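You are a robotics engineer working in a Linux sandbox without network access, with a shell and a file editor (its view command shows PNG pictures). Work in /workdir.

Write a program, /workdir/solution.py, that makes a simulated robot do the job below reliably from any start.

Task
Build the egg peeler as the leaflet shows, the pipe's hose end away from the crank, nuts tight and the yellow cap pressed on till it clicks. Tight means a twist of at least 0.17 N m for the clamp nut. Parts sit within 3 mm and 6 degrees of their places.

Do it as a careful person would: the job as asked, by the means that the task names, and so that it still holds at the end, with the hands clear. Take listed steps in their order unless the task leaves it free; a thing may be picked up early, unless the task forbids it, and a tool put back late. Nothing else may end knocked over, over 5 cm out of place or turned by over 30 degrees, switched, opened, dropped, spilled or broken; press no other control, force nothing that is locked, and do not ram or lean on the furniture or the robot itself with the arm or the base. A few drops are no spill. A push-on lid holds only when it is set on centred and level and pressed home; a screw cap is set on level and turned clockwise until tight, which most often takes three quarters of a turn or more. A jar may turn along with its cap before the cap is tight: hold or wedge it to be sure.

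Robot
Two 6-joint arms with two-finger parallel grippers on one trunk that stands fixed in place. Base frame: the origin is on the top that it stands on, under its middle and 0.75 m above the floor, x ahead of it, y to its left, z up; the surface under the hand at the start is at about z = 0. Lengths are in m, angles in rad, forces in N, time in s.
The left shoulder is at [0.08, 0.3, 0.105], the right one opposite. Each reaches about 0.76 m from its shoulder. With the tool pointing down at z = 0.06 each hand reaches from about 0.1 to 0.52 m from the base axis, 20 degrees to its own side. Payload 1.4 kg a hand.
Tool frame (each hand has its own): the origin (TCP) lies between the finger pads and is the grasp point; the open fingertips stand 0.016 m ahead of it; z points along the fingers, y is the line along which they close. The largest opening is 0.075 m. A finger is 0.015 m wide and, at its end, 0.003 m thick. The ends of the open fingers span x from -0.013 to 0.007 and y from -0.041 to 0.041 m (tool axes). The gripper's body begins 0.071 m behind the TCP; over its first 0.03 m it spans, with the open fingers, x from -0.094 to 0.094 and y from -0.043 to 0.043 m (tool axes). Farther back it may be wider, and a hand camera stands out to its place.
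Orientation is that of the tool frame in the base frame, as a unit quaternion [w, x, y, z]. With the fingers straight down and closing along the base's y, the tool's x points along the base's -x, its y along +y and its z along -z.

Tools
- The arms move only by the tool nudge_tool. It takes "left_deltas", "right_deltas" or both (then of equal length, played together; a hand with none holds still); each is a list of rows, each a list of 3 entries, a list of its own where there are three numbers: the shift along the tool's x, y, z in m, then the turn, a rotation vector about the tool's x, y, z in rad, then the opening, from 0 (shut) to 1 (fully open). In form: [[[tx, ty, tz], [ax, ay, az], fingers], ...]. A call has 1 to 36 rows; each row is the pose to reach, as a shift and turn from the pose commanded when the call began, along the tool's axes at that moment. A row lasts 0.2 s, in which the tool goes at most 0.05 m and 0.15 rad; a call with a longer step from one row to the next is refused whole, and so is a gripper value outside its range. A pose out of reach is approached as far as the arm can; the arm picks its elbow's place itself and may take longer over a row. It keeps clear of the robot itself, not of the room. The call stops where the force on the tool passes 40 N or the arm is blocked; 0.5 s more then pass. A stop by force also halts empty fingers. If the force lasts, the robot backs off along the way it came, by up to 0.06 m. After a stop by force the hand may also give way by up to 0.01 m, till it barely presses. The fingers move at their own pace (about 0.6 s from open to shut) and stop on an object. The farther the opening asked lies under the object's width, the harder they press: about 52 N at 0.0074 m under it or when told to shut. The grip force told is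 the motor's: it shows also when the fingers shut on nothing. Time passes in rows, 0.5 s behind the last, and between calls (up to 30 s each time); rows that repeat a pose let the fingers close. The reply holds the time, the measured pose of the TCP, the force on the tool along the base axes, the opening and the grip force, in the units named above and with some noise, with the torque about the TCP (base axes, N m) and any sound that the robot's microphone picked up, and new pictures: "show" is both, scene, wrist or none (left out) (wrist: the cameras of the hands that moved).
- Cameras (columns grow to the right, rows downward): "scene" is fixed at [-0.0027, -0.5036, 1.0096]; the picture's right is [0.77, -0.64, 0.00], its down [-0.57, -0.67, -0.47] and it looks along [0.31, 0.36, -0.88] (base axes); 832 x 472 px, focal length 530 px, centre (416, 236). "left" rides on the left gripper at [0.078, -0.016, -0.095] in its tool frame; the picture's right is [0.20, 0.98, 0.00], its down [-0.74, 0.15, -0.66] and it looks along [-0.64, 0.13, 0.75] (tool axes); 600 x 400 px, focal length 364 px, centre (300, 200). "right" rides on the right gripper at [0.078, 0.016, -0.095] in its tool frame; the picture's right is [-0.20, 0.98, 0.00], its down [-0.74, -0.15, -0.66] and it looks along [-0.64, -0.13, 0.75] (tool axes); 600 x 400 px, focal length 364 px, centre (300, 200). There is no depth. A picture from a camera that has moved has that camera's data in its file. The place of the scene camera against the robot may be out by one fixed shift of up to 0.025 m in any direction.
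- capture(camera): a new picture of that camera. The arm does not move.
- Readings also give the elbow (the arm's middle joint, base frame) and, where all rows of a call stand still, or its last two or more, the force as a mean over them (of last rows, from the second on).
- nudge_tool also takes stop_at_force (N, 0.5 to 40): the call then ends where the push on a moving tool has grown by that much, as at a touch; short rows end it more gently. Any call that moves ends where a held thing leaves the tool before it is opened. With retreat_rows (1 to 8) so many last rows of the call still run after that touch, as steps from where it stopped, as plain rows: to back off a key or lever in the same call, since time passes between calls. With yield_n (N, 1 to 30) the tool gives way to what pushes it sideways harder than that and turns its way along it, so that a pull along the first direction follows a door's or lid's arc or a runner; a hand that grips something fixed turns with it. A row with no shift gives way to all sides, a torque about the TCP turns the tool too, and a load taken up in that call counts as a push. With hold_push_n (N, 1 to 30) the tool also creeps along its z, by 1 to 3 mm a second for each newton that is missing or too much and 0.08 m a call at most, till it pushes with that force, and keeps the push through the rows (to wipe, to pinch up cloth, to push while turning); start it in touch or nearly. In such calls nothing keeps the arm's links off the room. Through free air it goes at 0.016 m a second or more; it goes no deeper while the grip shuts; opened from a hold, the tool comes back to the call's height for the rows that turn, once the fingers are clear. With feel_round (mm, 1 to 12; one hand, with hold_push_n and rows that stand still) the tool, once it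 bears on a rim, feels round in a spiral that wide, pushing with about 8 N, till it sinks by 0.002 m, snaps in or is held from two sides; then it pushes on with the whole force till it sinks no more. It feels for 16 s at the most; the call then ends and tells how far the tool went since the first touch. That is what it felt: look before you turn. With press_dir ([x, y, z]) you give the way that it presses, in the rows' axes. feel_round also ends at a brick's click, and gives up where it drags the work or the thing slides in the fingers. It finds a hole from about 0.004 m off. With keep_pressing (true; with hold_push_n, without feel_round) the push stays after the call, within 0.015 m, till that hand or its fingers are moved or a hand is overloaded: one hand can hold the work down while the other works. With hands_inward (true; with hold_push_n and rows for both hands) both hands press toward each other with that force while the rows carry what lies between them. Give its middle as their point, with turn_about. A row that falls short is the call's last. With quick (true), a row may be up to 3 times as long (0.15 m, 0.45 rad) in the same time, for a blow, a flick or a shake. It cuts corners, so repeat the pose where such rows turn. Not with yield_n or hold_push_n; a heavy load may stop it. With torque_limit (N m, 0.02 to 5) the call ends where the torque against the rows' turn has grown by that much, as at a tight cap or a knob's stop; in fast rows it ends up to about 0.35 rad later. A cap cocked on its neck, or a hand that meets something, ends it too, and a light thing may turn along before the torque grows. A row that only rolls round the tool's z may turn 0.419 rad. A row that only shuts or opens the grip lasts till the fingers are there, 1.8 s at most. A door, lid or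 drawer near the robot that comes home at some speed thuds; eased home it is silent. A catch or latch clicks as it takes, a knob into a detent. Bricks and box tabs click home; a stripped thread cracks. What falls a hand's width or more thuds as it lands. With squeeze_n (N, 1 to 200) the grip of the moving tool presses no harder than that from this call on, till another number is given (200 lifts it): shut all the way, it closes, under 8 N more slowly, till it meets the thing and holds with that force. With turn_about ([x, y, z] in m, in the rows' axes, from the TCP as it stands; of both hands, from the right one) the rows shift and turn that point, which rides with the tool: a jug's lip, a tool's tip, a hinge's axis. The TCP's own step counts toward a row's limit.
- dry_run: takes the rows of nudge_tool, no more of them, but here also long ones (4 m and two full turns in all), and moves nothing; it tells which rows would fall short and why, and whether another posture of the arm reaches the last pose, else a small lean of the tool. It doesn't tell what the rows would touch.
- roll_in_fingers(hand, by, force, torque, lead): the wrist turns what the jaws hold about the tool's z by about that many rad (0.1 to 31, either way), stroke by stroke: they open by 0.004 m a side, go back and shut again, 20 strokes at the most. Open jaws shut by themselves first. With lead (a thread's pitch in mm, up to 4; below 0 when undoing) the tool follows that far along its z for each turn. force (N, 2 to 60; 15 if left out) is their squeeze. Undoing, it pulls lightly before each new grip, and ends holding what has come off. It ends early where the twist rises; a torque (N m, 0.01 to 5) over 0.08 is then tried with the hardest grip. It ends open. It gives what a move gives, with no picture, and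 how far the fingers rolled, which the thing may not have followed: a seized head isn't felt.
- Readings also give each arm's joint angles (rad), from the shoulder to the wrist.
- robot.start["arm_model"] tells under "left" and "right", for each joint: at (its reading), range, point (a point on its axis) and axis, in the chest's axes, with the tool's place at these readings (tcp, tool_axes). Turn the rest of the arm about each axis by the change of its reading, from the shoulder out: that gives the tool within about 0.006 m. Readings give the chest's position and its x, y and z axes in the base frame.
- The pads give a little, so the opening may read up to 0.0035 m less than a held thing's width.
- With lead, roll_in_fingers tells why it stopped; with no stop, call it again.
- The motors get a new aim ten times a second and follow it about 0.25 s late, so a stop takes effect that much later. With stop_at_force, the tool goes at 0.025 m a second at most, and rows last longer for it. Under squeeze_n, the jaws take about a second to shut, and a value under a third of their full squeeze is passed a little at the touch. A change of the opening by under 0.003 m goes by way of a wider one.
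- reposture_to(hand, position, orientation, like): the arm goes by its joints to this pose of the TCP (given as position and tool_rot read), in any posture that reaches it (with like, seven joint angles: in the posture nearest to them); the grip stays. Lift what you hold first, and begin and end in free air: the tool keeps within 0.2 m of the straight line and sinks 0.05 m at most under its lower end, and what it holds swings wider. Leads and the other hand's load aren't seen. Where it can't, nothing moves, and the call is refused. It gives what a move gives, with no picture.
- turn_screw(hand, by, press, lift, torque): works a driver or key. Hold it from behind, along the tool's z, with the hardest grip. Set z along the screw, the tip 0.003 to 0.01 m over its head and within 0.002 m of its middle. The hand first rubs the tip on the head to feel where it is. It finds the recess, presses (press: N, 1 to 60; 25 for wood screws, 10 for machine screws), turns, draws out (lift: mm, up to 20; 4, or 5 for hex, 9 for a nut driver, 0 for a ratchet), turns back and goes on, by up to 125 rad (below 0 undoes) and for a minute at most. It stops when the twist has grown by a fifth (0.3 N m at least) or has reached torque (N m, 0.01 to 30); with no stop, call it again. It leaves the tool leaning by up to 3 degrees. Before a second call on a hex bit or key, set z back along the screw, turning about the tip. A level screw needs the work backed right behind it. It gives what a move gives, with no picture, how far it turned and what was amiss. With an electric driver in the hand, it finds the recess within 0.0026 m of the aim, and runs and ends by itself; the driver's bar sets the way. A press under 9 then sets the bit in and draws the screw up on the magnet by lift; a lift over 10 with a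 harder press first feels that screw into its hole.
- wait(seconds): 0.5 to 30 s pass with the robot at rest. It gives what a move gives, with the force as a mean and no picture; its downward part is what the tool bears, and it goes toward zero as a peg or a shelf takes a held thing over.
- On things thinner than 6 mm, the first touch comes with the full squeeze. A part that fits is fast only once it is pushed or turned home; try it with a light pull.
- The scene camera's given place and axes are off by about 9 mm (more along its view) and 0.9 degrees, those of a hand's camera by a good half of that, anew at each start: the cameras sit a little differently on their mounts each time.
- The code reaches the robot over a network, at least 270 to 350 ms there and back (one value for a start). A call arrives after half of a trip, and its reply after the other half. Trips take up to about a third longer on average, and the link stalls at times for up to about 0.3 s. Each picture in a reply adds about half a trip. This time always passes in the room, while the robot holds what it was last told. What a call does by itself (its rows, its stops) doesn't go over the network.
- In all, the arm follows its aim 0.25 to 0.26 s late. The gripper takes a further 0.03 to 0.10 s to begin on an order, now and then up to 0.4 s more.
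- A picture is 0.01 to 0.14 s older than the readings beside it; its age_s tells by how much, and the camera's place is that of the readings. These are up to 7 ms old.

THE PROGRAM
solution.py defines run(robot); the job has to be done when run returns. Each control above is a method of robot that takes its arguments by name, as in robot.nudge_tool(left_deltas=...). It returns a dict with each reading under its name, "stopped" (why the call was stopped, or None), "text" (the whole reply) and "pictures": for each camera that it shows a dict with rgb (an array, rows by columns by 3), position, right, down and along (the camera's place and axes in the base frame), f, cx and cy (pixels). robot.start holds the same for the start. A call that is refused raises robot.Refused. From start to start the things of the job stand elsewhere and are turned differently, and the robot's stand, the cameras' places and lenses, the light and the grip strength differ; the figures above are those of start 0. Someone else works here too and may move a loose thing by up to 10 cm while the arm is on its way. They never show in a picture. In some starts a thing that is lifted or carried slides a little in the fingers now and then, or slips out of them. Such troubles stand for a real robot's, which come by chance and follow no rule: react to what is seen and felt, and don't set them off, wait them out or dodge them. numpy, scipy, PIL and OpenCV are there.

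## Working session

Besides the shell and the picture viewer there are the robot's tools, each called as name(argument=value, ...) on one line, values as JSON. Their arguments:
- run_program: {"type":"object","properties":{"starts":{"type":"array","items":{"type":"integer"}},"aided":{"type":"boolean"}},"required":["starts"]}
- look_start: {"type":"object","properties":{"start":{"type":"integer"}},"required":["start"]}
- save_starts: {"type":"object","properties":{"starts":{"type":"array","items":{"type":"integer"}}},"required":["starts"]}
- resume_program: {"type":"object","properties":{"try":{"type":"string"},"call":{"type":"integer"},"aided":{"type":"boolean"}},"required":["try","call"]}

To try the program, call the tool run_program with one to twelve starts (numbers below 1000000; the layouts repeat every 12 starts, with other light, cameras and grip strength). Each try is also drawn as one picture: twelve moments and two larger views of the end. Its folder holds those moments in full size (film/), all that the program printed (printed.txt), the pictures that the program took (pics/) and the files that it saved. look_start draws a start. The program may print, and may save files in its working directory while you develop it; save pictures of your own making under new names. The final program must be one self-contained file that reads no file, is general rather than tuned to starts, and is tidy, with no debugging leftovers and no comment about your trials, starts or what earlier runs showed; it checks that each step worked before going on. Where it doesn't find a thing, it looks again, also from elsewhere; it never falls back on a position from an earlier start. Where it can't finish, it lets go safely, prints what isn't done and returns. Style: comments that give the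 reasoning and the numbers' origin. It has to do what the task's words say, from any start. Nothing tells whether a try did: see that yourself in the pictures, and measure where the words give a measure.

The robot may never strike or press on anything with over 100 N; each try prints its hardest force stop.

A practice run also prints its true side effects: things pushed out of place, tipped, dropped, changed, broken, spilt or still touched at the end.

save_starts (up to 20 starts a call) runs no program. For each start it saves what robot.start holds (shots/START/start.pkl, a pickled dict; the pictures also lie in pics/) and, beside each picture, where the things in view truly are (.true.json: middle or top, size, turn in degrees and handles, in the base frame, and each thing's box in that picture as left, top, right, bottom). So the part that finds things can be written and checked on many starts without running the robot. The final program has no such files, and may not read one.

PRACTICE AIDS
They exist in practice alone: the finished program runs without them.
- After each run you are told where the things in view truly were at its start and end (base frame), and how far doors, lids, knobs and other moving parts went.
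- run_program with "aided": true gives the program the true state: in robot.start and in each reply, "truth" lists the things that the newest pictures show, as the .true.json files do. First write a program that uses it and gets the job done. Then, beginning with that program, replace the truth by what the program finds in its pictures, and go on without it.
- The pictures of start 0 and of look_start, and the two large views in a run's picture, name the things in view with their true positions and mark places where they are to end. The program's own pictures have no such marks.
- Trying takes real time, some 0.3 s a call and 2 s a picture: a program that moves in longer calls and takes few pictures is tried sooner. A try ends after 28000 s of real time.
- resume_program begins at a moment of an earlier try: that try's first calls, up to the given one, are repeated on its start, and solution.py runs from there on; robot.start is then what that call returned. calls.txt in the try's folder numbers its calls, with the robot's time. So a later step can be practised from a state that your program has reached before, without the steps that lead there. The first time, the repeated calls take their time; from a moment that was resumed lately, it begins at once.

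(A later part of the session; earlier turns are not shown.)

```bash
cd /workdir && cat src/c_vision.py src/d_kin.py
```

```text
# ---------------------------------------------------------------- the gripper as the camera sees it

# Corners of one finger's outline in the tool frame (mm), with y counted from its pad.
FINGER_OUTLINE = np.array([(-52.7, 2.27, -37.45), (-7.04, -0.39, 13.75), (4.67, 0.19, 16.38),
                           (5.92, 2.58, 16.25), (6.21, 7.4, -11.79), (6.36, 22.69, -48.73)])
FINGER_TIP = [(-7, 0, 14), (5, 0, 16.3), (-7, 2.6, 14), (6, 2.6, 16.3),
              (-30, 0, -12), (6.2, 0, -12), (-30, 4, -12), (6.2, 7.4, -12)]
FINGER_ROOT = FINGER_TIP[4:] + [(-82, 0, -70), (6.4, 0, -70), (-82, 8, -70), (6.4, 32, -70)]
FINGER = {side: Shape([hull(np.array(corners) * [1, side, 1]) for corners in (FINGER_TIP, FINGER_ROOT)])
          for side in BOTH}


def fingers_at(tool, gap):
    return [(FINGER[side], tool @ shift(y=side * gap / 2)) for side in BOTH]


class FingerOutline:
    """The edges of the open fingers that stand out against any background."""

    def __init__(self, gap):
        corners = [(FINGER_OUTLINE * [1, side, 1]) * MM + [0, side * gap / 2, 0] for side in BOTH]
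        self.edges = np.vstack([line_points(a, b) for row in corners for a, b in zip(row, row[1:])])

    def outline(self, eye):
        return self.edges

    def hides(self, X, eye):
        return np.zeros(len(X), bool)


# ---------------------------------------------------------------- pictures

# Colours as (hue, spread of hue, least saturation). Hue and saturation are the angle and the
# length of (log red/green, log blue/green), which do not depend on the brightness.
HUES = {"green": (-140, 28, 0.18), "yellow": (-80, 15, 0.42), "orange": (-46, 14, 0.68),
        "copper": (-44, 18, 0.55), "blue": (128, 28, 0.25), "red": (-6, 22, 0.35),
        "teal": (174, 22, 0.16), "wood": (-52, 16, 0.3)}


def ramp(x, low, high):
    return np.clip((x - low) / (high - low), 0, 1)


def gradients(image):
    """Gradients of brightness and of two colour differences, relative to the local brightness."""
    image = cv2.GaussianBlur(image, (0, 0), 0.7)
    grey = image.mean(axis=2)
    layers = np.dstack([grey, image[..., 0] - image[..., 1], image[..., 2] - image[..., 1]])
    level = 32 * (cv2.GaussianBlur(grey, (0, 0), 6) + 30)[..., None]  # 32: the Scharr kernel's gain
    return cv2.Scharr(layers, -1, 1, 0) / level, cv2.Scharr(layers, -1, 0, 1) / level


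def edge_maps(gx, gy, spread):
    """For eight directions, how clearly (0 to 1) an edge facing that way lies near each pixel."""
    xx, xy, yy = (gx ** 2).sum(2), (gx * gy).sum(2), (gy ** 2).sum(2)
    maps = []
    for angle in np.arange(8) * np.pi / 8:
        c, s = np.float32([np.cos(angle), np.sin(angle)])
        along = np.maximum(xx * c * c + 2 * xy * c * s + yy * s * s, 0)
        power = along * (along / (xx + yy + 1e-9)) ** 6
        near = cv2.dilate(power / (power + 0.035 ** 2), np.ones((spread, spread), np.uint8))
        maps.append(cv2.GaussianBlur(near, (0, 0), spread / 3))
    return np.array(maps)


def direction_bin(normal):
    return np.round(np.arctan2(normal[..., 1], normal[..., 0]) * 8 / np.pi).astype(int) % 8


class View:
    """A picture of a hand camera, with the joint angles and the opening that it was taken at."""

    def __init__(self, picture, arm, joints, gap):
        self.arm, self.joints, self.gap = arm, joints, gap
        self.focal = picture["f"]
        self.centre = np.array([picture["cx"], picture["cy"]]) - 0.5
        image = picture["rgb"].astype(np.float32)
        self.height, self.width = image.shape[:2]
        # The table fills much of every picture and is grey: it gives the white balance.
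        sample = image[::4, ::4].reshape(-1, 3) + 1
        grey = sample.mean(axis=1)
        plain = (np.ptp(sample, axis=1) < 0.25 * grey) & (grey > 50)
        if plain.sum() > 200:
            image /= np.median(sample[plain] / grey[plain, None], axis=0)
        self.image = image
        self.gx, self.gy = gradients(image)
        self.refresh()

    def refresh(self):
        """Take the camera's place from the arm's present calibration."""
        self.tool = self.arm.true_tool(self.joints)
        self.pose = self.tool @ self.arm.mount
        self.eye = self.pose[:3, 3]
        self.fingers = fingers_at(self.tool, self.gap)

    def local(self, X):
        return (X - self.eye) @ self.pose[:3, :3]

    def pixels(self, X):
        X = self.local(X)
        return self.centre + self.focal * X[..., :2] / np.maximum(X[..., 2:], 1e-3)

    def frames(self, X):
        """Whether points fall into the picture; its lowest tenth shows the gripper's body."""
        u, v = np.moveaxis(self.pixels(X), -1, 0)
        return (u > 3) & (u < self.width - 4) & (v > 3) & (v < 0.9 * self.height)

    def shows(self, X, hiders=()):
        clear = self.frames(X)
        for shape, T in [*self.fingers, *hiders]:
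            if clear.any():
                back = inv(T)
                clear[clear] = ~shape.hides(apply(back, X[clear]), apply(back, self.eye), 0.7 * MM)
        return clear

    def edges_of(self, shape, T, hiders=(), most=1200):
        """The shape's edge points that are in sight, and their share of those facing the camera."""
        eye = apply(inv(T), self.eye)
        edges = shape.outline(eye)
        framed = self.frames(apply(T, edges[:, :3]))
        edges = thinned(edges[framed], most)
        edges = edges[~shape.hides(edges[:, :3], eye)]
        clear = self.shows(apply(T, edges[:, :3]), hiders)
        return edges[clear], framed.mean() * clear.sum() / max(len(edges), 1)

    def normals(self, X, tangents):
        """In the picture: unit normals of edges, and how little each edge is foreshortened."""
        X, tangents = self.local(X), tangents @ self.pose[:3, :3]
        along = tangents[:, :2] - X[:, :2] / X[:, 2:] * tangents[:, 2:]
        length = np.linalg.norm(along, axis=1) + 1e-9
        return np.c_[-along[:, 1], along[:, 0]] / length[:, None], np.minimum(length, 1)

    def crossings(self, uv, normal, reach):
        """Edges met along each normal: their offsets in pixels and their clearness, 0 to 1."""
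        steps = np.arange(-reach, reach + 0.01, 0.5)
        us, vs = (np.float32(uv[:, [k]] + normal[:, [k]] * steps) for k in (0, 1))
        gx, gy = (cv2.remap(g, us, vs, cv2.INTER_LINEAR) for g in (self.gx, self.gy))
        along = ((gx * normal[:, 0, None, None] + gy * normal[:, 1, None, None]) ** 2).sum(2)
        g = np.sqrt(along) * (along / ((gx ** 2 + gy ** 2).sum(2) + 1e-9)) ** 2
        before, g, after = g[:, :-2], g[:, 1:-1], g[:, 2:]
        peak = (g > before) & (g >= after)
        vertex = (before - after) / np.minimum(before - 2 * g + after, -1e-9)
        return steps[1:-1] + 0.25 * np.where(peak, vertex, 0), peak * g ** 2 / (g ** 2 + 0.03 ** 2)

    def colour_at(self, X, colour):
        uv = np.round(self.pixels(X)).astype(int)
        return likeness(self.image[uv[:, 1], uv[:, 0]], colour)


def likeness(rgb, colour):
    """How well, from 0 to 1, pixels agree with a named colour."""
    a, b = (np.log((rgb[..., k] + 8) / (rgb[..., 1] + 8)) for k in (0, 2))
    saturation, grey = np.hypot(a, b), rgb.mean(axis=-1)
    if colour == "pale":
        return ramp(saturation, 0.36, 0.24) * ramp(grey, 45, 95)
    if colour == "dark":
        return ramp(saturation, 0.3, 0.18) * ramp(grey, 150, 100)
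    hue, spread, least = HUES[colour]
    off = np.abs(wrap(np.arctan2(b, a) - hue * DEG)) / DEG
    return ramp(off, 1.4 * spread, spread) * ramp(saturation, 0.8 * least, least)


# ---------------------------------------------------------------- fitting a model to a picture

Match = namedtuple("Match", "pose score share certainty")


def leeway(level_mm, up_mm, tilt_deg, yaw_deg):
    """A prior on a pose, as the inverse of its variances."""
    return np.diag(1 / np.r_[np.array([level_mm, level_mm, up_mm]) * MM,
                             np.array([tilt_deg, tilt_deg, yaw_deg]) * DEG] ** 2)


def fit(view, shape, T, prior, blurs=(4, 2.5, 1.5, 0.8), hiders=(), expected=None):
    """Move a model until its edges lie on the picture's. Each edge point is drawn to the edges
    within about `blur` pixels; narrowing that step by step sheds the wrong ones."""
    expected = T if expected is None else expected
    for blur in blurs:
        edges, share = view.edges_of(shape, T, hiders)
        if len(edges) < 10:
            return Match(T, 0.0, 0.0, np.zeros((6, 6)))
        X = apply(T, edges[:, :3])
        start = view.pixels(X)
        normal, length = view.normals(X, edges[:, 3:] @ T[:3, :3].T)
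        offsets, clearness = view.crossings(start, normal, np.ceil(2.5 * blur + 1))
        for _ in range(4):
            X = apply(T, edges[:, :3])
            moved = ((view.pixels(X) - start) * normal).sum(1)
            pull = clearness * np.exp(-0.5 * ((offsets - moved[:, None]) / blur) ** 2)
            total = pull.sum(1) + 1e-9
            error = (pull * offsets).sum(1) / total - moved
            weight = total / (total + 0.15) * length * pull.max(1) / (2 * blur) ** 2
            local = view.local(X)
            slope = np.c_[normal, -(normal * local[:, :2]).sum(1) / local[:, 2]]
            slope = slope * view.focal / local[:, 2:] @ view.pose[:3, :3].T
            J = np.c_[slope, np.cross(X - T[:3, 3], slope)]
            certainty = (J * weight[:, None]).T @ J
            T = nudged(T, np.linalg.solve(certainty + prior,
                                          J.T @ (weight * error) + prior @ gap_between(expected, T)))
    return Match(T, (pull.max(1) * length).sum() / length.sum(), share, certainty)


def slid(view, shape, T, reach, hiders=()):
    """T, shifted across the line of sight by up to `reach` to where most of its edges find one."""
    edges, _ = view.edges_of(shape, T, hiders, 400)
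    if len(edges) < 10:
        return T
    X = apply(T, edges[:, :3])
    uv, depth = view.pixels(X), view.local(X)[:, 2].mean()
    normal, length = view.normals(X, edges[:, 3:] @ T[:3, :3].T)
    n = int(np.ceil(reach * view.focal / depth))
    low = np.maximum(uv.min(0).astype(int) - n - 4, 0)
    window = np.s_[low[1]:int(uv[:, 1].max()) + n + 5, low[0]:int(uv[:, 0].max()) + n + 5]
    maps = np.pad(edge_maps(view.gx[window], view.gy[window], 3), ((0, 0), (n, n), (n, n)),
                  constant_values=0.2)
    total = np.zeros((2 * n + 1, 2 * n + 1))
    for (u, v), k, weight in zip(np.round(uv - low).astype(int), direction_bin(normal), length):
        total += weight * maps[k, v:v + 2 * n + 1, u:u + 2 * n + 1]
    row, column = np.unravel_index(total.argmax(), total.shape)
    return shift(*view.pose[:3, :2] @ np.array([column - n, row - n]) * depth / view.focal) @ T


def measure_mount(view):
    """Where the camera sits on the gripper, from the outline of the open fingers."""
    outline = FingerOutline(view.gap)
    X = apply(view.tool, outline.edges[:, :3])
    inside = view.frames(X)
    X = X[inside]
    normal, _ = view.normals(X, outline.edges[inside, 3:] @ view.tool[:3, :3].T)
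    maps = edge_maps(view.gx, view.gy, 3)
    shifts = np.array(list(itertools.product(np.arange(-18, 18.1, 1.5), repeat=3))) * MM
    uv = np.round(view.pixels(X[::2] + shifts[:, None])).astype(int)
    uv = np.clip(uv, 0, [view.width - 1, view.height - 1])
    best = shifts[maps[direction_bin(normal[::2]), uv[..., 1], uv[..., 0]].mean(1).argmax()]
    view.fingers = []
    match = fit(view, outline, shift(*best) @ view.tool, leeway(5, 5, 0.3, 0.3), (3, 2, 1, 0.8))
    return inv(match.pose) @ view.pose, match.score


# ---------------------------------------------------------------- searching a picture

AREA_LOW, AREA_HIGH = np.array([-0.08, -0.8]), np.array([0.8, 0.8])  # all that the arms can reach
SEARCH_HEIGHT = 0.012
TILE = 32


class Overhead:
    """A picture redrawn as from straight above. There a thing keeps its size and, within one
    tile, its look wherever it lies, so a template can be slid over it cheaply."""

    def __init__(self, view, hiders=()):
        self.view = view
        self.low = np.maximum(view.eye[:2] - 0.52, AREA_LOW)
        high = np.minimum(view.eye[:2] + 0.52, AREA_HIGH)
        xs, ys = (self.low[k] + MM * np.arange((high[k] - self.low[k]) // (4 * MM) * 4) for k in (0, 1))
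        X = np.stack([*np.meshgrid(xs, ys), np.full((len(ys), len(xs)), SEARCH_HEIGHT)], -1)
        uv = np.float32(view.pixels(X))
        image = cv2.remap(view.image, uv[..., 0], uv[..., 1], cv2.INTER_LINEAR,
                          borderMode=cv2.BORDER_REPLICATE)
        coarse = X[::4, ::4]
        clear = view.shows(coarse.reshape(-1, 3), hiders).reshape(coarse.shape[:2])
        self.clear = cv2.erode(np.uint8(clear), np.ones((3, 3), np.uint8)).repeat(2, 0).repeat(2, 1) > 0
        self.image = image[::2, ::2].copy()
        self.edges = edge_maps(*gradients(image), 3)[:, ::2, ::2].copy()
        self.found = {}

    def layers(self, colour, step):
        """Eight edge maps and one of the colour, in cells of `step` times 2 mm. What is out of
        sight counts a little, as it speaks neither for nor against."""
        maps = np.concatenate([self.edges, likeness(self.image, colour)[None]])
        if step > 1:
            maps = np.array([cv2.dilate(m, np.ones((2 * step - 1,) * 2, np.uint8)) for m in maps])
        maps = np.where(self.clear, maps, 0.28)[:, ::step, ::step]
        return np.uint8(255 * maps)

    def search(self, kind, rest):
        """Rough poses of things of this kind that lie in its rest of that number, as (score, pose)."""
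        if (kind, rest) not in self.found:
            found = self._search(kind, kind.rests[rest])
            self.found[kind, rest] = sorted(found, key=lambda entry: -entry[0])[:3 + 3 * kind.count]
        return self.found[kind, rest]

    def _search(self, kind, rest):
        step = 2 if kind.radius > 0.14 else 1
        cell = 2 * MM * step
        layers = self.layers(kind.colour, step)
        margin = int(1.6 * kind.radius / cell) + 2 * TILE
        windows = sliding_window_view(np.pad(layers, ((0, 0), (margin, margin), (margin, margin)),
                                             constant_values=70), (TILE, TILE), axis=(1, 2))
        # Only tiles are tried around which there is some of the thing's colour next to edges.
        hint = np.float32((layers[8] > 128) & (layers[:8].max(0) > 150))
        hint = cv2.boxFilter(hint, -1, (TILE + int(0.7 * kind.radius / cell),) * 2, normalize=False)
        found = []
        for row, column in itertools.product(*(range(0, n - TILE // 2, TILE) for n in hint.shape)):
            middle = np.r_[self.low + cell * (np.array([column, row]) + TILE // 2), 0]
            if hint[row + TILE // 2, column + TILE // 2] < 0.8 * kind.radius / cell:
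                continue
            poses = shift(*middle) @ headings_of(kind, rest, cell)
            scores = np.array([self._slide(kind, T, windows, cell, margin) for T in poses])
            for _ in range(min(kind.count, 3)):
                k, v, u = np.unravel_index(scores.argmax(), scores.shape)
                place = shift(cell * (u - TILE // 2), cell * (v - TILE // 2))
                found.append((scores[k, v, u], place @ poses[k]))
                scores[:, max(v - 7, 0):v + 8, max(u - 7, 0):u + 8] = 0
        return found

    def _slide(self, kind, T, windows, cell, margin):
        eye = self.view.eye
        edges = facing_edges(kind, apply(inv(T), eye))
        X = apply(T, np.vstack([edges[:, :3], edges[:, :3] + MM * edges[:, 3:], kind.shape.body]))
        xy = eye[:2] + (X[:, :2] - eye[:2]) * (SEARCH_HEIGHT - eye[2]) / (X[:, 2:] - eye[2])
        n = len(edges)
        along = xy[n:2 * n] - xy[:n]
        cells = np.round((xy - self.low) / cell).astype(int) + margin - TILE // 2
        cells = np.clip(cells, 0, np.array(windows.shape[2:0:-1]) - 1)
        outline = windows[direction_bin(along[:, ::-1] * [-1, 1]), cells[:n, 1], cells[:n, 0]]
        colour = windows[8, cells[2 * n:, 1], cells[2 * n:, 0]]
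        return (outline.sum(0, np.uint16) / (255 * n)
                * (0.4 + 0.6 * colour.sum(0, np.uint16) / (255 * len(colour))))


def headings_of(kind, rest, cell):
    """A way of lying, turned in steps that move the thing's ends by under two cells."""
    if kind.spin is not None and abs(rest[2, :3] @ kind.spin) > 0.99:
        return rest[None]
    if kind.facing:
        return turns(2, np.arange(-30, 31, 3) * DEG) @ rest
    span = np.pi if any(rest[2, :3] @ twin[:3, :3] @ rest[2, :3] > 0.99 for twin in kind.twins[1:]) \
        else 2 * np.pi
    n = int(np.ceil(span * kind.radius / (2.6 * cell)))
    return turns(2, np.arange(n) * span / n) @ rest


FACING_EDGES = {}


def facing_edges(kind, eye):
    """Up to 80 edge points seen from about that direction; kept, as many directions recur."""
    direction = np.round(unit(eye) * 5)
    key = (kind.name, *direction)
    if key not in FACING_EDGES:
        eye = 0.4 * unit(direction)
        edges = kind.shape.outline(eye)
        edges = thinned(edges, 500)
        edges = edges[~kind.shape.hides(edges[:, :3], eye) & (np.abs(edges[:, 3:] @ unit(eye)) < 0.85)]
        FACING_EDGES[key] = thinned(edges, 80)
    return FACING_EDGES[key]


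# ---------------------------------------------------------------- kinematics

# Link lengths and joint ranges as robot.start["arm_model"] gives them. The six joints are
# counted here as azimuth, shoulder, elbow, wrist pitch, wrist yaw and roll, with signs chosen
# so that both arms share one formula.
SIDE = {"left": 1, "right": -1}
BASE = {hand: np.array([0.06, 0.3 * side, 0.0]) for hand, side in SIDE.items()}
SHOULDER_OUT, SHOULDER_UP = 0.02, 0.1049
UPPER_ARM = 0.264
FOREARM, FOREARM_BEND = np.hypot(0.06, 0.245), -np.arctan2(0.06, 0.245)
WRIST_LINK = 0.074
WRIST_IN_TOOL = np.array([-0.044, 0.0, -0.1663])
JOINT_LOW = np.array([-2.58, -1.535, 0.035, -1.535, -1.535, -2.059])
JOINT_HIGH = np.array([2.58, 2.059, 3.054, 1.535, 1.535, 2.059])


def skeleton(hand, q):
    """Shoulder, elbow, wrist pitch joint and wrist centre for joint angles q (..., 6)."""
    slopes = np.cumsum(q[..., 1:4], axis=-1) + [0, FOREARM_BEND, 0]
    lengths = np.array([UPPER_ARM, FOREARM, WRIST_LINK])
    none = np.zeros_like(slopes[..., :1])
    out = SHOULDER_OUT + np.cumsum(np.concatenate([none, lengths * np.sin(slopes)], -1), -1)
    up = SHOULDER_UP + np.cumsum(np.concatenate([none, lengths * np.cos(slopes)], -1), -1)
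    return BASE[hand] + np.stack([out * np.cos(q[..., :1]), out * np.sin(q[..., :1]), up], -1)


def tool_pose(hand, q):
    T = (turns(2, q[..., 0]) @ turns(1, q[..., 1:4].sum(-1))
         @ turns(0, q[..., 4]) @ turns(2, q[..., 5]))
    T[..., :3, 3] = skeleton(hand, q)[..., 3, :] - T[..., :3, :3] @ WRIST_IN_TOOL
    return T


def bend_arm(azimuth, out, up, pitch, yaw, roll):
    """Joint angles that put the wrist centre so far out and up; NaN where it is too far."""
    out = out - SHOULDER_OUT - WRIST_LINK * np.sin(pitch)
    up = up - SHOULDER_UP - WRIST_LINK * np.cos(pitch)
    cosine = (out ** 2 + up ** 2 - UPPER_ARM ** 2 - FOREARM ** 2) / (2 * UPPER_ARM * FOREARM)
    bend = np.arccos(np.where(np.abs(cosine) < 1, cosine, np.nan))
    shoulder = np.arctan2(out, up) - np.arctan2(FOREARM * np.sin(bend),
                                                UPPER_ARM + FOREARM * np.cos(bend))
    elbow = bend - FOREARM_BEND
    return np.stack([azimuth, shoulder, elbow, pitch - shoulder - elbow, yaw, roll], -1)


def joint_angles(hand, T):
    wrist = T[..., :3, 3] + T[..., :3, :3] @ WRIST_IN_TOOL - BASE[hand]
    azimuth = np.arctan2(wrist[..., 1], wrist[..., 0])
    R = turns(2, -azimuth) @ T
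    return bend_arm(azimuth, np.hypot(wrist[..., 0], wrist[..., 1]), wrist[..., 2],
                    np.arctan2(R[..., 0, 2], R[..., 2, 2]) % (2 * np.pi),
                    -np.arcsin(np.clip(R[..., 1, 2], -1, 1)), np.arctan2(R[..., 1, 0], R[..., 1, 1]))


def joint_room(q):
    """How far the joint nearest to its limit is from it; below zero, out of reach."""
    return np.nan_to_num(np.minimum(q - JOINT_LOW, JOINT_HIGH - q).min(-1), nan=-1.0)


def camera_mount(hand):
    """The hand camera in the tool frame, as the robot's data sheet gives it."""
    s = -SIDE[hand]
    axes = [[-0.2030 * s, -0.7383, -0.6431], [0.9792, -0.1530 * s, -0.1335 * s], [0, -0.6569, 0.7540]]
    return pose(Rotation.from_matrix(axes).as_matrix(), (0.078, 0.016 * s, -0.095))
```

```bash
cd /workdir && cat src/e_arm.py src/f_scene.py
```

```text
# ---------------------------------------------------------------- one arm and its calibration

def sag(hand, q):
    """How far the joints give under the arm's weight, unseen by the motors. The masses (kg) are
    estimates; the give (degrees per N m) was fitted to camera measurements along with them."""
    shoulder, elbow, pitch, wrist = np.moveaxis(skeleton(hand, q), -2, 0)
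    T = tool_pose(hand, q)
    gripper = T[..., :3, 3] + T[..., :3, :3] @ np.array([-0.04, 0, -0.11])
    masses = [((shoulder + elbow) / 2, 1.0), ((elbow + pitch) / 2, 1.0), (wrist, 0.6), (gripper, 0.9)]
    outward = turns(2, q[..., 0])[..., :3, 0]
    moments = [sum(mass * ((X - joint) * outward).sum(-1) for X, mass in masses[k:])
               for k, joint in enumerate((shoulder, elbow, pitch))]
    twist = np.cross(gripper - wrist, -0.9 * EZ)
    yaw_axis = (turns(2, q[..., 0]) @ turns(1, q[..., 1:4].sum(-1)))[..., :3, 0]
    moments += [(twist * yaw_axis).sum(-1), (twist * T[..., :3, 2]).sum(-1)]
    return np.stack([0 * moments[0], *moments], -1) * 9.8 * DEG * np.array([0, 0.08, 0.07, 0.24, 1.18, 2.7])


# What is calibrated for each arm, and how much it is expected to be off: the zeros of the six
# joints, the camera's mount (shift and turn), and the shift and tilt of the arm's foot.
ERROR_SPREAD = np.r_[np.array([0.5, 0.4, 0.4, 3, 2.2, 3]) * DEG, [0.5 * MM] * 3, [0.25 * DEG] * 3,
                     [2.5 * MM] * 3, [0.35 * DEG] * 2]
FOOT_TILT = np.array([0, -1.2 * DEG])  # the part of that tilt which every calibration finds


class Arm:
    """The state of one arm. `joints` and `aim` are in the motors' terms, which are some degrees
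    off; `true_tool` and `joints_for` translate between those and true poses."""

    def __init__(self, hand, start):
        self.hand = hand
        self.read(start)
        self.aim = self.reading
        self.first_joints = self.joints
        self.measured_mount = camera_mount(hand)
        self.set_errors(np.zeros(len(ERROR_SPREAD)))
        self.opening = 1.0
        self.load = None  # the thing in the fingers
        self.hold = None  # its pose in the tool frame
        self.width = 0.0  # the opening at which they closed on it
        self.taken_at = None  # and the tool's pose at that time
        self.setbacks = []  # tool poses at which something did not work

    def read(self, reply):
        w, x, y, z = reply[self.hand + "_tool_rot"]
        R = Rotation.from_quat([x, y, z, w]).as_matrix()
        picture = reply.get("pictures", {}).get(self.hand)
        if picture is not None:  # the camera's axes are told with one more digit than the tool's
            axes = np.transpose([picture["right"], picture["down"], picture["along"]])
            R = Rotation.from_matrix(axes).as_matrix() @ camera_mount(self.hand)[:3, :3].T
        self.reading = pose(R, reply[self.hand + "_position"])
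        self.joints = joint_angles(self.hand, self.reading)
        self.gap = reply[self.hand + "_finger_gap"]
        self.force = np.array(reply[self.hand + "_contact_force"])
        self.torque = np.array(reply[self.hand + "_wrist_torque"])

    def set_errors(self, errors):
        self.errors = errors
        errors = errors * ERROR_SPREAD
        self.zeros = errors[:6]
        self.mount = nudged(self.measured_mount, errors[6:12])
        self.foot = pose(rot(np.r_[FOOT_TILT + errors[15:], 0]))
        # The readings are true, within millimetres, for the TCP in its starting posture.
        off = tool_pose(self.hand, self.first_joints) - self.true_tool(self.first_joints)
        self.foot[:3, 3] = off[:3, 3] + errors[12:15]

    def true_tool(self, q):
        return self.foot @ tool_pose(self.hand, q + self.zeros + sag(self.hand, q))

    def joints_for(self, T):
        q = joint_angles(self.hand, inv(self.foot) @ T) - self.zeros
        return q - sag(self.hand, q)

    @property
    def tool(self):
        return self.true_tool(self.joints)

    def reluctance(self, tools):
        """A cost for poses within some 3 cm and 15 degrees of one that has failed, or under it."""
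        cost = np.zeros(len(tools))
        for T in self.setbacks:
            scale = np.array([[0.37, 0.37, 0.37, size] for size in (0.03, 0.03, 0.15)])
            apart = (((tools - T)[:, :3] / scale) ** 2).sum((1, 2))
            cost += 5 * np.exp(-apart)
        return cost

    @property
    def grips(self):
        """Whether shut fingers have anything between them; the thinnest part is 3.8 mm."""
        return self.gap > 1.2 * MM

    def held(self, view):
        """The load as something that hides part of a view."""
        return [(self.load.shape, view.tool @ self.hold)] if self.load else []

    def load_points(self):
        return None if self.load is None else apply(self.hold, self.load.shape.edges[::4, :3])


Sighting = namedtuple("Sighting", "arm joints seen weight")


def sighting(view, match):
    """The frame as one picture shows it."""
    # 0.4 mm and 0.12 degrees are what the model of the arm leaves unexplained.
    variance = np.linalg.inv(match.certainty + leeway(30, 30, 6, 10)) \
        + np.linalg.inv(leeway(0.4, 0.4, 0.12, 0.12))
    weight = np.linalg.cholesky(np.linalg.inv(variance)).T
    return Sighting(view.arm, view.joints, inv(view.pose) @ match.pose, weight)


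def calibrate(arms, sightings):
    """Find the arms' errors with which all sightings agree on where the frame stands, flat on the
    table, and return that place. Weights fall with the residual, so that a wrong sighting
    does little harm."""
    joints, seen, weights = (np.array([getattr(s, name) for s in sightings])
                             for name in ("joints", "seen", "weight"))
    n = len(ERROR_SPREAD) * len(arms)

    def frame_poses(x):
        found = np.zeros_like(seen)
        for arm, errors in zip(arms, np.split(x[:n], len(arms))):
            arm.set_errors(errors)
            own = np.array([s.arm is arm for s in sightings])
            found[own] = arm.true_tool(joints[own]) @ arm.mount @ seen[own]
        return found

    def residuals(x):
        found = frame_poses(x)
        off = np.c_[found[:, :3, 3] - [*x[n:n + 2] * MM, 0], rotvec(found[:, :3, :3] @ rot(-EZ * x[-1] * DEG))]
        return np.r_[(weights @ off[..., None]).ravel(), x[:n]]

    x = np.concatenate([arm.errors for arm in arms])
    first = frame_poses(x)[0]
    x = np.r_[x, first[:2, 3] / MM, heading(first[:, 0]) / DEG]
    for round_ in range(7):
        r = residuals(x)
        if round_ < 2:
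            J = np.transpose([(residuals(x + 0.01 * e) - r) / 0.01 for e in np.eye(len(x))])
        worst = np.linalg.norm(r[:-n].reshape(-1, 6), axis=1)
        w = np.r_[np.repeat(1 / (1 + (worst / 4) ** 2 * (round_ > 0)), 6), np.ones(n)]
        x = x - np.linalg.solve((J.T * w) @ J, (J.T * w) @ r)
    frame_poses(x)
    return shift(*x[-3:-1] * MM) @ turn(EZ, x[-1] * DEG)


# ---------------------------------------------------------------- what lies where

def laid_flat(T):
    return shift(*T[:2, 3]) @ turn(EZ, heading(T[:, 0]))


class Thing:
    """Something on the table. A part that has been fitted has a `seat`: its pose on the frame."""

    def __init__(self, kind, T, belief=0.0):
        self.kind, self.shape, self.pose, self.belief = kind, kind.shape, T, belief
        self.seat = None
        self.held = False

    @property
    def place(self):
        return self.pose[:3, 3]

    def overlaps(self, other):
        if np.linalg.norm(self.place - other.place) > self.kind.radius + other.kind.radius:
            return False
        return any(np.mean(a.shape.depth(apply(inv(a.pose) @ b.pose, b.shape.body)) > -2.5 * MM) > 0.45
                   for a, b in ((self, other), (other, self)))


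# The robot's own fixed parts: the camera mast and the column of each arm.
MAST = Shape([post(0, 0, 56, (0, 60)), post(0, 0, 36, (60, 900))])
ARM_FOOT = Shape([post(0, 0, 42, (0, 70))])
ROBOT_PARTS = [(MAST, np.eye(4))] + [(ARM_FOOT, shift(*BASE[hand])) for hand in HANDS]


class Relief:
    """The height of the table and all that stands on it, in cells of 1 mm. What is clear of it
    can be reached from straight above."""

    LOW, SIZE = np.array([-0.3, -0.9]), (1200, 1800)

    def __init__(self, bodies):
        self.height = np.zeros(self.SIZE, np.float32)
        for shape, T in bodies:
            for solid in shape.solids:
                self._add(solid, T)
        self._widened = {0: self.height}

    def _add(self, solid, T):
        corners = (apply(T, solid.corners)[:, :2] - self.LOW) / MM
        low = np.clip(np.ceil(corners.min(0)).astype(int), 0, self.SIZE)
        high = np.clip(np.floor(corners.max(0)).astype(int) + 1, 0, self.SIZE)
        x, y = (np.float32(self.LOW[k] + MM * np.arange(low[k], high[k])) for k in (0, 1))
        top = np.full((len(x), len(y)), 9, np.float32)
        bottom = -top
        for nx, ny, nz, d in np.float32(solid.planes @ inv(T)):
            level = -(nx * x[:, None] + (ny * y + d)) / (nz if abs(nz) > 1e-5 else np.float32(1e-5))
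            if nz >= -1e-5:
                np.minimum(top, level, out=top)
            else:
                np.maximum(bottom, level, out=bottom)
        window = self.height[low[0]:high[0], low[1]:high[1]]
        np.maximum(window, np.where(top >= bottom, top, 0), out=window)

    def under(self, X, widen=0):
        """The greatest height within `widen` mm of each point."""
        if widen not in self._widened:
            self._widened[widen] = cv2.dilate(self.height, np.ones((2 * widen + 1,) * 2, np.uint8))
        i, j = (np.clip((X[..., k] - self.LOW[k]) / MM + 0.5, 0, self.SIZE[k] - 1).astype(np.int32)
                for k in (0, 1))
        return self._widened[widen][i, j]

    def clearance(self, X, widen=0):
        return (X[..., 2] - self.under(X, widen)).min(-1)


class Scene:
    """All that has been found, and the means to find the rest in pictures."""

    def __init__(self):
        self.things = []
        self.mirages = []  # things once believed in, that a closer look did not bear out

    def of(self, kind):
        return [thing for thing in self.things if thing.kind is kind]

    @property
    def frame(self):
        return self.of(FRAME)[0]

    def missing(self, kinds):
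        return [kind for kind in kinds if len(self.of(kind)) < kind.count]

    @property
    def fitted(self):
        return [thing for thing in self.things if thing.seat is not None]

    def loose(self, kind):
        return [thing for thing in self.of(kind) if thing.seat is None]

    def assembly(self):
        return Group([(FRAME.shape, np.eye(4))] + [(thing.shape, thing.seat) for thing in self.fitted])

    def move_frame(self, T):
        self.frame.pose = T
        for thing in self.fitted:
            thing.pose = T @ thing.seat

    def bodies(self, without=()):
        return (ROBOT_PARTS + [(WALL, leaflet.pose) for leaflet in self.of(LEAFLET)]
                + [(thing.shape, thing.pose) for thing in self.things if thing not in without and not thing.held])

    def hiders(self, view, T, radius, without=()):
        """The bodies that may stand between the camera and something at T."""
        sight = T[:3, 3] - view.eye
        kept = []
        for shape, where in self.bodies(without):
            to = apply(where, shape.corners.mean(0)) - view.eye
            off = to - sight * np.clip(to @ sight / (sight @ sight), 0, 1)
            if np.linalg.norm(off) < radius + shape.radius and shape is not WALL:
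                kept.append((shape, where))
        return kept

    def ground(self, xy):
        """The height of the table, or of the tray or the frame's plate that lies there."""
        for kind, top in ((TRAY, 8 * MM), (FRAME, PLATE_TOP * MM)):
            for thing in self.of(kind):
                if kind.shape.depth(apply(inv(thing.pose), [[*xy, thing.place[2] + top - MM]]))[0] > 0:
                    return top
        return 0.0

    def at_rest(self, kind, T):
        """How a part comes to rest that is let go on the ground at T, flat or leaning a little."""
        rest = kind.rest_like(T)
        up = rest[2, :3] if kind.spin is None or abs(rest[2, :3] @ kind.spin) > 0.9 else T[2, :3]
        up = up * np.sign(up @ T[2, :3])
        return pose(swing(T[:3, :3] @ up, EZ) @ T[:3, :3], (*T[:2, 3], self.ground(T[:2, 3]) + rest[2, 3]))

    def first_fit(self, view, kind, T):
        """Bring a rough find down to its ground and fit it; parts also lean on edges and pegs."""
        if kind in PARTS:
            sight = T[:3, 3] - view.eye
            T = shift(*sight * self.ground(T[:2, 3]) / sight[2]) @ T
            hiders = self.hiders(view, T, kind.radius, self.of(TRAY))
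            return rate(view, kind, T, hiders, (3, 2, 1.3, 0.8), leeway(8, 3, 12, 10))
        return rate(view, kind, T, ROBOT_PARTS, (8, 5, 3, 1.5, 0.8), leeway(25, 1, 0.3, 8))

    def weigh(self, kind, T, views):
        """A thing at about T as all views together show it, with how well they bear it out."""
        total, information, pull = 0, leeway(20, 5, 15, 15), np.zeros(6)
        weight = 0.35 if kind.radius < 0.03 else 0.1  # a small shape fits by chance more easily
        body = apply(T, kind.shape.body)
        worths = [view.shows(body).mean() ** 2 * min(1, (0.4 / np.linalg.norm(T[:3, 3] - view.eye)) ** 3)
                  for view in views]
        for k in np.argsort(worths)[::-1][:min(5, np.count_nonzero(worths))]:
            view = views[k]
            hiders = self.hiders(view, T, kind.radius, self.of(TRAY)) if kind in PARTS else ROBOT_PARTS
            match = rate(view, kind, T, hiders, (4, 2.2, 1.2, 0.8), leeway(4, 3, 5, 4))
            worth = match.share ** 2 * min(1, (0.4 / np.linalg.norm(T[:3, 3] - view.eye)) ** 3)
            total, weight = total + worth * match.score, weight + worth
            if match.score > 0.4:
                known = np.linalg.inv(np.linalg.inv(match.certainty + leeway(40, 40, 60, 60))
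                                      + np.linalg.inv(leeway(1.5, 1.5, 0.5, 0.5)))
                information, pull = information + known, pull + known @ gap_between(match.pose, T)
        T = nudged(T, np.linalg.solve(information, pull))
        return Thing(kind, T if kind in PARTS else laid_flat(T), total / weight)

    def candidates(self, kind, rest, views, overheads):
        rough = sorted(((score, T, overhead.view) for overhead in overheads
                        for score, T in overhead.search(kind, rest) if score > 0.28), key=lambda entry: -entry[0])
        tried, found = [], []
        for _, T, view in rough[:10 + 8 * kind.count]:
            if any(kind.apart(T, other) < 9 * MM for other in tried):
                continue
            match = self.first_fit(view, kind, T)
            if match.score > 0.33 and self.has_room(Thing(kind, match.pose)):
                found.append(self.weigh(kind, match.pose, views))
                tried += [T, found[-1].pose] * bool(match.score > 0.6)
        return found

    def cradled(self, kind, views):
        places = [tray.pose @ shift(*np.array(place) * MM) @ turn(EZ, side * np.pi / 2)
                  for tray in self.of(TRAY) for place in CRADLED.get(kind, ()) for side in BOTH]
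        return [self.weigh(kind, T, views) for T in places]

    def admit(self, found, least):
        for thing in sorted(found, key=lambda thing: -thing.belief):
            doubt = 0.13 * sum(other.kind is thing.kind and thing.overlaps(other) for other in self.mirages)
            if thing.belief > least + doubt and self.missing([thing.kind]) and self.has_room(thing):
                if thing.kind is TRAY:
                    thing.shape = FITTED_TRAYS["left" if thing.place[1] > 0 else "right"]
                self.things.append(thing)

    def find(self, kinds, views, overheads, least):
        """Add what is missing of these kinds and is borne out at least that well. Large things
        come first, so that none of their features is taken for a small thing, and the usual way
        of lying before the others."""
        doubtful = []
        for kind in sorted(self.missing(kinds), key=lambda kind: -kind.radius):
            found = self.cradled(kind, views)
            self.admit(found, max(least, CERTAIN))
            for rest in range(len(kind.rests)):
                if self.missing([kind]):
                    found += self.candidates(kind, rest, views, overheads)
                    self.admit(found, max(least, CERTAIN))
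            doubtful += found
        self.admit(doubtful, least)

    def has_room(self, thing):
        if thing.kind in PARTS and any(np.mean(TRAY_RIM.depth(apply(inv(tray.pose) @ thing.pose, thing.shape.body))
                                               > -2 * MM) > 0.45 for tray in self.of(TRAY)):
            return False
        solid = [other for other in self.things if other.kind is not TRAY or thing.kind is TRAY]
        return not any(thing.overlaps(other) for other in solid if not other.held)


def rate(view, kind, T, hiders, blurs, prior):
    """Fit a model and mark it down for as much of it as has the wrong colour."""
    match = fit(view, kind.shape, T, prior, blurs, hiders)
    body = apply(match.pose, kind.shape.body)
    body = body[view.shows(body, hiders)]
    colour = view.colour_at(body, kind.colour).mean() if len(body) > 2 else 0.5
    return match._replace(score=match.score * (0.4 + 0.6 * ramp(colour, 0, 0.6)))


CERTAIN = 0.56
```

```bash
cd /workdir && cat src/g_reach.py src/h_motion.py
```

```text
# ---------------------------------------------------------------- room for the gripper

FULL_GAP = 0.075
PAD_MIDDLE = 2 * MM  # near their tips, the middle of the pads lies so far along the tool's -x


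def points_along(corners, pairs, step):
    ends = np.array(corners, float)[np.array(pairs)]
    return np.vstack([np.linspace(a, b, int(np.linalg.norm(a - b) / step) + 2) for a, b in ends]) * MM


TIP_POINTS = points_along(FINGER_TIP, [(0, 1), (2, 3), (0, 4), (1, 5), (2, 6), (3, 7)], 3.5)
ROOT_POINTS = points_along(FINGER_ROOT + [(-12, 5.7, -12), (-38, 20, -70)],
                           [(0, 4), (1, 5), (2, 6), (3, 7), (8, 9)], 7)
# The body as the data sheet gives it, and the wrist behind it, both 8 mm small sideways.
BODY_POINTS = MM * np.array([*itertools.product(np.linspace(-86, 86, 10), (-35, -12, 12, 35), (-71,)),
                             *itertools.product((-88, -44, 0, 44, 92), (-38, 38), (-100, -125)),
                             *itertools.product((-84, -4), (-40, 40), (-150, -195))])


def placed(tools, points):
    tools = np.float32(tools)
    return np.float32(points) @ np.swapaxes(tools[..., :3, :3], -1, -2) + tools[..., None, :3, 3]


def clearance(relief, tools, gap, widen, load=None):
    """How high the gripper and its load are over all that stands within `widen` mm of them.
    Where its points are sparser, the relief is widened further to close the gaps."""
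    found = [relief.clearance(placed(tools, BODY_POINTS), widen + 10)]
    for side in BOTH:
        finger = tools.copy()
        finger[..., :3, 3] += tools[..., :3, 1] * side * np.asarray(gap)[..., None] / 2
        found += [relief.clearance(placed(finger, TIP_POINTS * [1, side, 1]), widen),
                  relief.clearance(placed(finger, ROOT_POINTS * [1, side, 1]), widen + 2)]
    if load is not None:
        found.append(relief.clearance(placed(tools, load), widen + 2))
    return np.min(found, axis=0)


def ease(q):
    """How far (rad) a posture is from the joints' ends and from a straight elbow."""
    return np.minimum(joint_room(q), np.nan_to_num(q[..., 2] + FOREARM_BEND) - 0.3)


def crowding(hand, q):
    """How much nearer than is comfortable (m) the arm is to the mast, or the hand to its own
    column and upper arm. Below these distances the robot's dry runs begin to refuse poses."""
    shoulder, elbow, pitch, wrist = np.moveaxis(skeleton(hand, q), -2, 0)
    X = placed(tool_pose(hand, q), MM * np.array([(0, -38, 0), (0, 38, 0), (-70, -38, -60), (-70, 38, -60),
                                                  (-44, 0, -110), (80, -25, -90), (80, 25, -90)]))
    keep = MM * np.array([85, 85, 85, 85, 148, 80, 80])
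    arm = [BASE[hand] + 0 * shoulder, shoulder, 0.7 * shoulder + 0.3 * elbow, 0.4 * shoulder + 0.6 * elbow]
    own = [(keep - np.linalg.norm(X - point[..., None, :], axis=-1)).max(-1) for point in arm]
    forearm = np.linalg.norm(np.linspace(elbow, pitch, 7)[..., :2], axis=-1).min(0)
    gripper = np.linalg.norm([wrist[..., :2], X[..., 4, :2]], axis=-1).min(0)
    return np.max([*own, 0.075 - forearm, 0.095 - gripper], axis=0)


# ---------------------------------------------------------------- grasps

# A pinch is a line through a part on which the pads can close: a point of it (mm), its
# direction, the part's width there, and a cost for being off centre or less firm.
Pinch = namedtuple("Pinch", "centre axis width cost")


def pinches(axis, width, centres, cost=0.0):
    first = np.array(centres[0])
    return [Pinch(c, axis, width, cost + 0.025 * np.linalg.norm(c - first)) for c in centres]


PINCHES = {
    PAN: pinches(EY, 54, [(x, 0, 5) for x in (0, -14, 14, -28, 28)]),
    BLOCK: pinches(EX, 17.9, [(0, y, z) for y in (0, -6, 6) for z in (4, -4)])
    + pinches(EX, 17.9, [(0, y, 4) for y in (-27, 27)], 1.5),
    DRIVE: pinches(EY, 24, [(x, 0, 0) for x in (8, -6, 22, -20, 36)]),
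    IDLER: pinches(EY, 24, [(x, 0, 0) for x in (4, -10, 18, -24, 32)]),
    CLAMP: pinches(EX, 7.7, [(0, 0, z) for z in (0, 8, 18)])
    + pinches(EY, 22.6, [(0, 0, z) for z in (4, 16, 26)], 2) + pinches(EZ, 8.3, [(0, 24, -16)], 3),
    NUT: pinches(EY, 22.8, [(0, 0, 0)]) + pinches(EZ, 14, [(0, 0, 0)], 2),
    GUARD: pinches(EY, 3.8, [(x, 0, 10) for x in (0, -14, 14, -28, 28)])
    + pinches(EZ, 41.6, [(x, 0, 0) for x in (0, 20, 40)], 1),
    SPACER: pinches(EY, 22, [(0, 0, z) for z in (3, 0, 7)]),
    WHEEL: pinches(EY, 23.8, [(0, 0, 5)]) + pinches(EZ, 8, [(-30, 0, -6)], 3),
    CAP: pinches(EY, 19.8, [(0, 0, -1)]),
    PIPE: pinches(EY, 12, [(x, 0, 0) for x in (-12, 2, -26, 16, -40)]),
}


class Grasps:
    """All ways to hold a kind of part: tool poses in its frame, as [grasp, symmetry]. The same
    grasp may be taken under one symmetry and given up under another."""

    TILTS = np.arange(0, 360, 10) * DEG

    def __init__(self, kind):
        tools, self.width, self.cost = [], [], []
        for pinch in PINCHES[kind]:
            for spin, side in itertools.product(self._spins(kind), BOTH):
                y = side * pinch.axis
                x = across(y)[0]
                fan = spin @ pose(np.c_[x, y, np.cross(x, y)], np.array(pinch.centre) * MM) @ turns(1, self.TILTS)
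                for back in (4, 8, 11):  # the fingertips reach 16 mm less that past the pinch
                    tools += list(fan @ shift(PAD_MIDDLE, 0, -back * MM))
                    self.width += [pinch.width * MM] * len(fan)
                    self.cost += [pinch.cost + {4: 0, 8: 0.25, 11: 0.8}[back]] * len(fan)
        tools, self.width, self.cost = np.array(tools), np.array(self.width), np.array(self.cost)
        keep = [self._fits(kind, T, width) for T, width in zip(tools, self.width)]
        self.width, self.cost = self.width[keep], self.cost[keep]
        angles = np.arange(0, 360, 15) * DEG
        spins = [np.eye(4)] if kind.spin is None else turns(int(kind.spin.argmax()), angles)
        self.symmetries = np.array([spin @ twin for twin in kind.twins for spin in spins])
        self.tools = self.symmetries @ tools[keep][:, None]

    @staticmethod
    def _spins(kind):
        """The wheel's hub is round, but its handle makes each way of closing on it another grasp."""
        return turns(2, np.arange(0, 180, 15) * DEG) if kind is WHEEL else [np.eye(4)]

    @staticmethod
    def _fits(kind, T, width):
        finger = np.vstack([TIP_POINTS, ROOT_POINTS])[::2] + [0, width / 2 + 4.5 * MM, 0]
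        points = np.vstack([finger, finger * [1, -1, 1], BODY_POINTS[:40]])
        return kind.shape.depth(apply(T, points)).max() < -1.2 * MM


GRASPS = {kind: Grasps(kind) for kind in PARTS}


def grasp_costs(arm, T, tools, gaps, relief, rise):
    """What it costs this arm to have its tool at T @ tools [grasp, symmetry], opened by gaps
    [grasp]; infinite where the hand has no room, or can't also be `rise` higher."""
    cost = np.full(tools.shape[:2], np.inf)
    up = T[2, :3] @ tools[..., :3, :3]
    index = np.argwhere((up[..., 2] < -0.55) & (np.abs(up[..., 1]) < 0.55))
    tools = T @ tools[tuple(index.T)]
    room = ease(arm.joints_for(shift(z=rise) @ tools))
    index, tools, room = (a[room > 0.04] for a in (index, tools, room))
    q, gap = arm.joints_for(tools), gaps[index[:, 0]]
    room = np.minimum(room, ease(q))
    fits = (room > 0.04) & (clearance(relief, tools, gap, 0) > 1.2 * MM)
    index, tools, room, q, gap = (a[fits] for a in (index, tools, room, q, gap))
    tight = sum(clearance(relief, tools, gap, widen) < above * MM for widen, above in ((2, 2), (5, 3.5)))
    cost[tuple(index.T)] = (0.7 * tight + 10 * np.maximum(0.2 - room, 0) + 2 * (1 + tools[:, 2, 2])
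                            + 6 * tools[:, 2, 1] ** 2 + 150 * np.maximum(crowding(arm.hand, q) + 0.005, 0)
                            + arm.reluctance(tools))
    return cost


# ---------------------------------------------------------------- moving the arms

class Trouble(Exception):
    """A step did not work out; the job looks again and decides what to do about it."""


class Missing(Trouble):
    """A thing is not where it was thought to be."""

    def __init__(self, thing):
        super().__init__(f"the {thing.kind.name} is not where it was")
        self.thing = thing


class Awkward(Trouble):
    """No grasp has been found that gets a thing to its seat."""

    def __init__(self, thing):
        super().__init__(f"no hand can take the {thing.kind.name}")
        self.thing = thing


ROW_SHIFT, ROW_TURN, MOST_ROWS = 0.047, 0.142, 36  # just inside the limits of nudge_tool
LIFTED = np.array([0, -0.25, 1.55, 1.35, 0, 0])  # a posture with the hand high over everything


def strides(tools):
    """The lengths of the steps along a path of poses, in rows at full speed."""
    moved = np.linalg.norm(np.diff(tools[..., :3, 3], axis=-2), axis=-1)
    cosine = ((tools[..., 1:, :3, :3] * tools[..., :-1, :3, :3]).sum((-1, -2)) - 1) / 2
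    return np.maximum(moved / ROW_SHIFT, np.arccos(np.clip(cosine, -1, 1)) / ROW_TURN)


def through(postures, n):
    """A path with n steps from each posture (along the second last axis) to the next."""
    legs = np.linspace(postures[..., :-1, :], postures[..., 1:, :], n, endpoint=False, axis=-2)
    return np.concatenate([legs.reshape(*postures.shape[:-2], -1, 6), postures[..., -1:, :]], axis=-2)


def straight(A, B, n=12):
    step = gap_between(B, A)
    return np.array([nudged(A, s * step) for s in np.linspace(0, 1, n + 1)])


def paced(hand, path, pace, rows=None):
    """Rows along a path of postures that start and end gently and peak at `pace` of full speed."""
    along = np.r_[0, np.cumsum(strides(tool_pose(hand, path)) + 1e-9)]
    rows = rows or int(1.45 * along[-1] / pace) + 2
    speed = np.r_[np.sin(np.pi * (np.arange(rows) + 0.5) / rows) ** 0.75, 0]  # a last row to come to rest
    at = along[-1] * np.cumsum(speed) / speed.sum()
    return tool_pose(hand, np.transpose([np.interp(at, along, angles) for angles in path.T]))


def ways_up(q):
    """Postures over q, from q itself to ones that clear everything. An arm that points far
    inward may also have to swing forward, as drawing it back brings the hand to the mast."""
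    high = LIFTED + q * [1, 0, 0, 0, 0, 1]
    ways = [(0, 0, 0), (0, 0.1, 0), (0, 0.22, 0), (0, 0.4, 0), (0.2, 0.08, 0), (0.5, 0.1, 0), (1, 0, 0)]
    ways += [(0, 0.15, 0.15), (0, 0.25, 0.4), (0, 0.45, 0.3)] * bool(abs(q[0]) > 1)
    return np.array([q + share * (high - q) - [ahead * np.sign(q[0]), back, 0, 0, 0, 0] for share, back, ahead in ways])


def deltas(rows):
    """The arguments that tell the robot to take each arm through its poses."""
    return {arm.hand + "_deltas": [[T[:3, 3].tolist(), rotvec(T[:3, :3]).tolist(), arm.opening]
                                   for T in inv(arm.aim) @ poses] for arm, poses in rows.items()}


class Rig:
    """The robot's controls. Poses handed to it are true poses; see Arm."""

    def __init__(self, robot):
        self.robot = robot
        self.arms = [Arm(hand, robot.start) for hand in HANDS]
        self.stopped = ""  # why the last move was cut short
        self.heard = ""  # the sounds since this was last emptied

    def nudge(self, **arguments):
        try:
            reply = self.robot.nudge_tool(**arguments)
        except self.robot.Refused as refusal:
            raise Trouble(f"a move was refused: {refusal}") from None
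        for arm in self.arms:
            arm.read(reply)
        self.pictures = reply.get("pictures")
        self.heard += reply.get("heard") or ""
        return reply

    def play(self, rows, show="none", **options):
        """Run rows, given per arm as poses in the motors' terms; tell whether all went through."""
        length = max(len(poses) for poses in rows.values())
        for first in range(0, length, MOST_ROWS):
            part = {arm: poses[np.minimum(np.arange(first, min(first + MOST_ROWS, length)), len(poses) - 1)]
                    for arm, poses in rows.items()}
            reply = self.nudge(show=show, **deltas(part), **options)
            short = [arm for arm in rows if any(key.startswith(arm.hand + " hand out of reach") for key in reply)]
            self.stopped = reply["stopped"] or "out of reach" * bool(short)
            for arm, poses in part.items():
                # After a stop or a shortfall the robot aims at where it is.
                arm.aim = arm.reading if reply["stopped"] or arm in short else poses[-1]
            if self.stopped:
                return False
        return True

    def can_reach(self, arm, q):
        """Whether the robot would let the arm go on to this posture; it has limits of its own."""
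        path = tool_pose(arm.hand, np.linspace(joint_angles(arm.hand, arm.aim), q, 7)[1:])
        return "fall short" not in self.robot.dry_run(**deltas({arm: path}))["text"]

    def led(self, arm, tools):
        """Postures for a path that begins at the tool. The aim keeps its lead over the tool,
        which is what bears the load and overcomes the joints' friction."""
        path = arm.joints_for(tools)
        if joint_room(path[1:]).min() < -0.02:
            arm.setbacks.append(tools[-1])
            raise Trouble("a pose is out of reach")
        return path + joint_angles(arm.hand, arm.aim) - path[0]

    def glide(self, arm, T, pace=0.3, **options):
        return self.play({arm: paced(arm.hand, self.led(arm, straight(arm.tool, T)), pace)}, **options)

    def relax(self, arm):
        """Bring the aim back to the hand, so that it presses on nothing."""
        self.play({arm: paced(arm.hand, np.array([joint_angles(arm.hand, arm.aim), arm.joints]), 0.3)})

    def settle(self, arm, T, within):
        """Reach T closely: the joints' friction leaves each move a little short."""
        for _ in range(4):
            off = gap_between(T, arm.tool)
            if np.linalg.norm(off[:3]) < within and np.linalg.norm(off[3:]) < 12 * within:
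                return
            if not self.glide(arm, T) or np.linalg.norm(arm.force) > 12:
                break
        if np.linalg.norm(gap_between(T, arm.tool)[:3]) > 3 * MM:
            arm.setbacks.append(T)
            raise Trouble("the hand does not get where it should")

    def route(self, arm, goal, relief):
        """The cheapest of some ways through the air, by its length and by how close it passes."""
        start = joint_angles(arm.hand, arm.aim)
        paths = through(np.array([[start, a, b, goal] for a in ways_up(start) for b in ways_up(goal)]), 12)
        paths = paths[joint_room(paths[:, 2:-2]).min(1) > min(0.01, joint_room(start), joint_room(goal)) - 1e-6]
        tools = arm.true_tool(paths)
        steps = strides(tools)
        load = arm.load_points()
        near, wide = (clearance(relief, tools, arm.gap, widen, load) for widen in (1, 9))
        allowed = np.minimum(near[:, [0, -1]].min(1, keepdims=True), 0) - 1.5 * MM
        low = np.minimum(wide, tools[..., 2, 3] - 0.06)  # small things may lie where none is known
        risk = np.clip(0.025 - low, 0, 0.04) + 2 * np.maximum(crowding(arm.hand, paths), 0)
        cost = (steps * (1 + 150 * (risk[:, 1:] + risk[:, :-1]))).sum(1) + 1e4 * (near < allowed).any(1)
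        if cost.min() >= 1e4:
            arm.setbacks.append(arm.true_tool(goal))
            raise Trouble("there is no clear way")
        return paths[cost.argmin()]

    def travel(self, goals):
        """Move arms through the air; each has a goal posture and a relief to keep clear of."""
        rows = {arm: paced(arm.hand, self.route(arm, *goal), 0.75 if arm.load else 0.95)
                for arm, goal in goals.items()}
        if not self.play(rows):
            for arm, (q, _) in goals.items():
                arm.setbacks.append(arm.true_tool(q))
            raise Trouble("a move was cut short: " + self.stopped)

    def grip(self, arm, gap):
        arm.opening = float(np.clip(gap / FULL_GAP, 0, 1))
        self.play({arm: arm.aim[None]})

    def looks(self, arms):
        self.play({arm: arm.aim[None] for arm in arms}, show="wrist")
        return [View(self.pictures[arm.hand], arm, arm.joints, arm.gap) for arm in arms]

    def look(self, arm):
        return self.looks([arm])[0]
```

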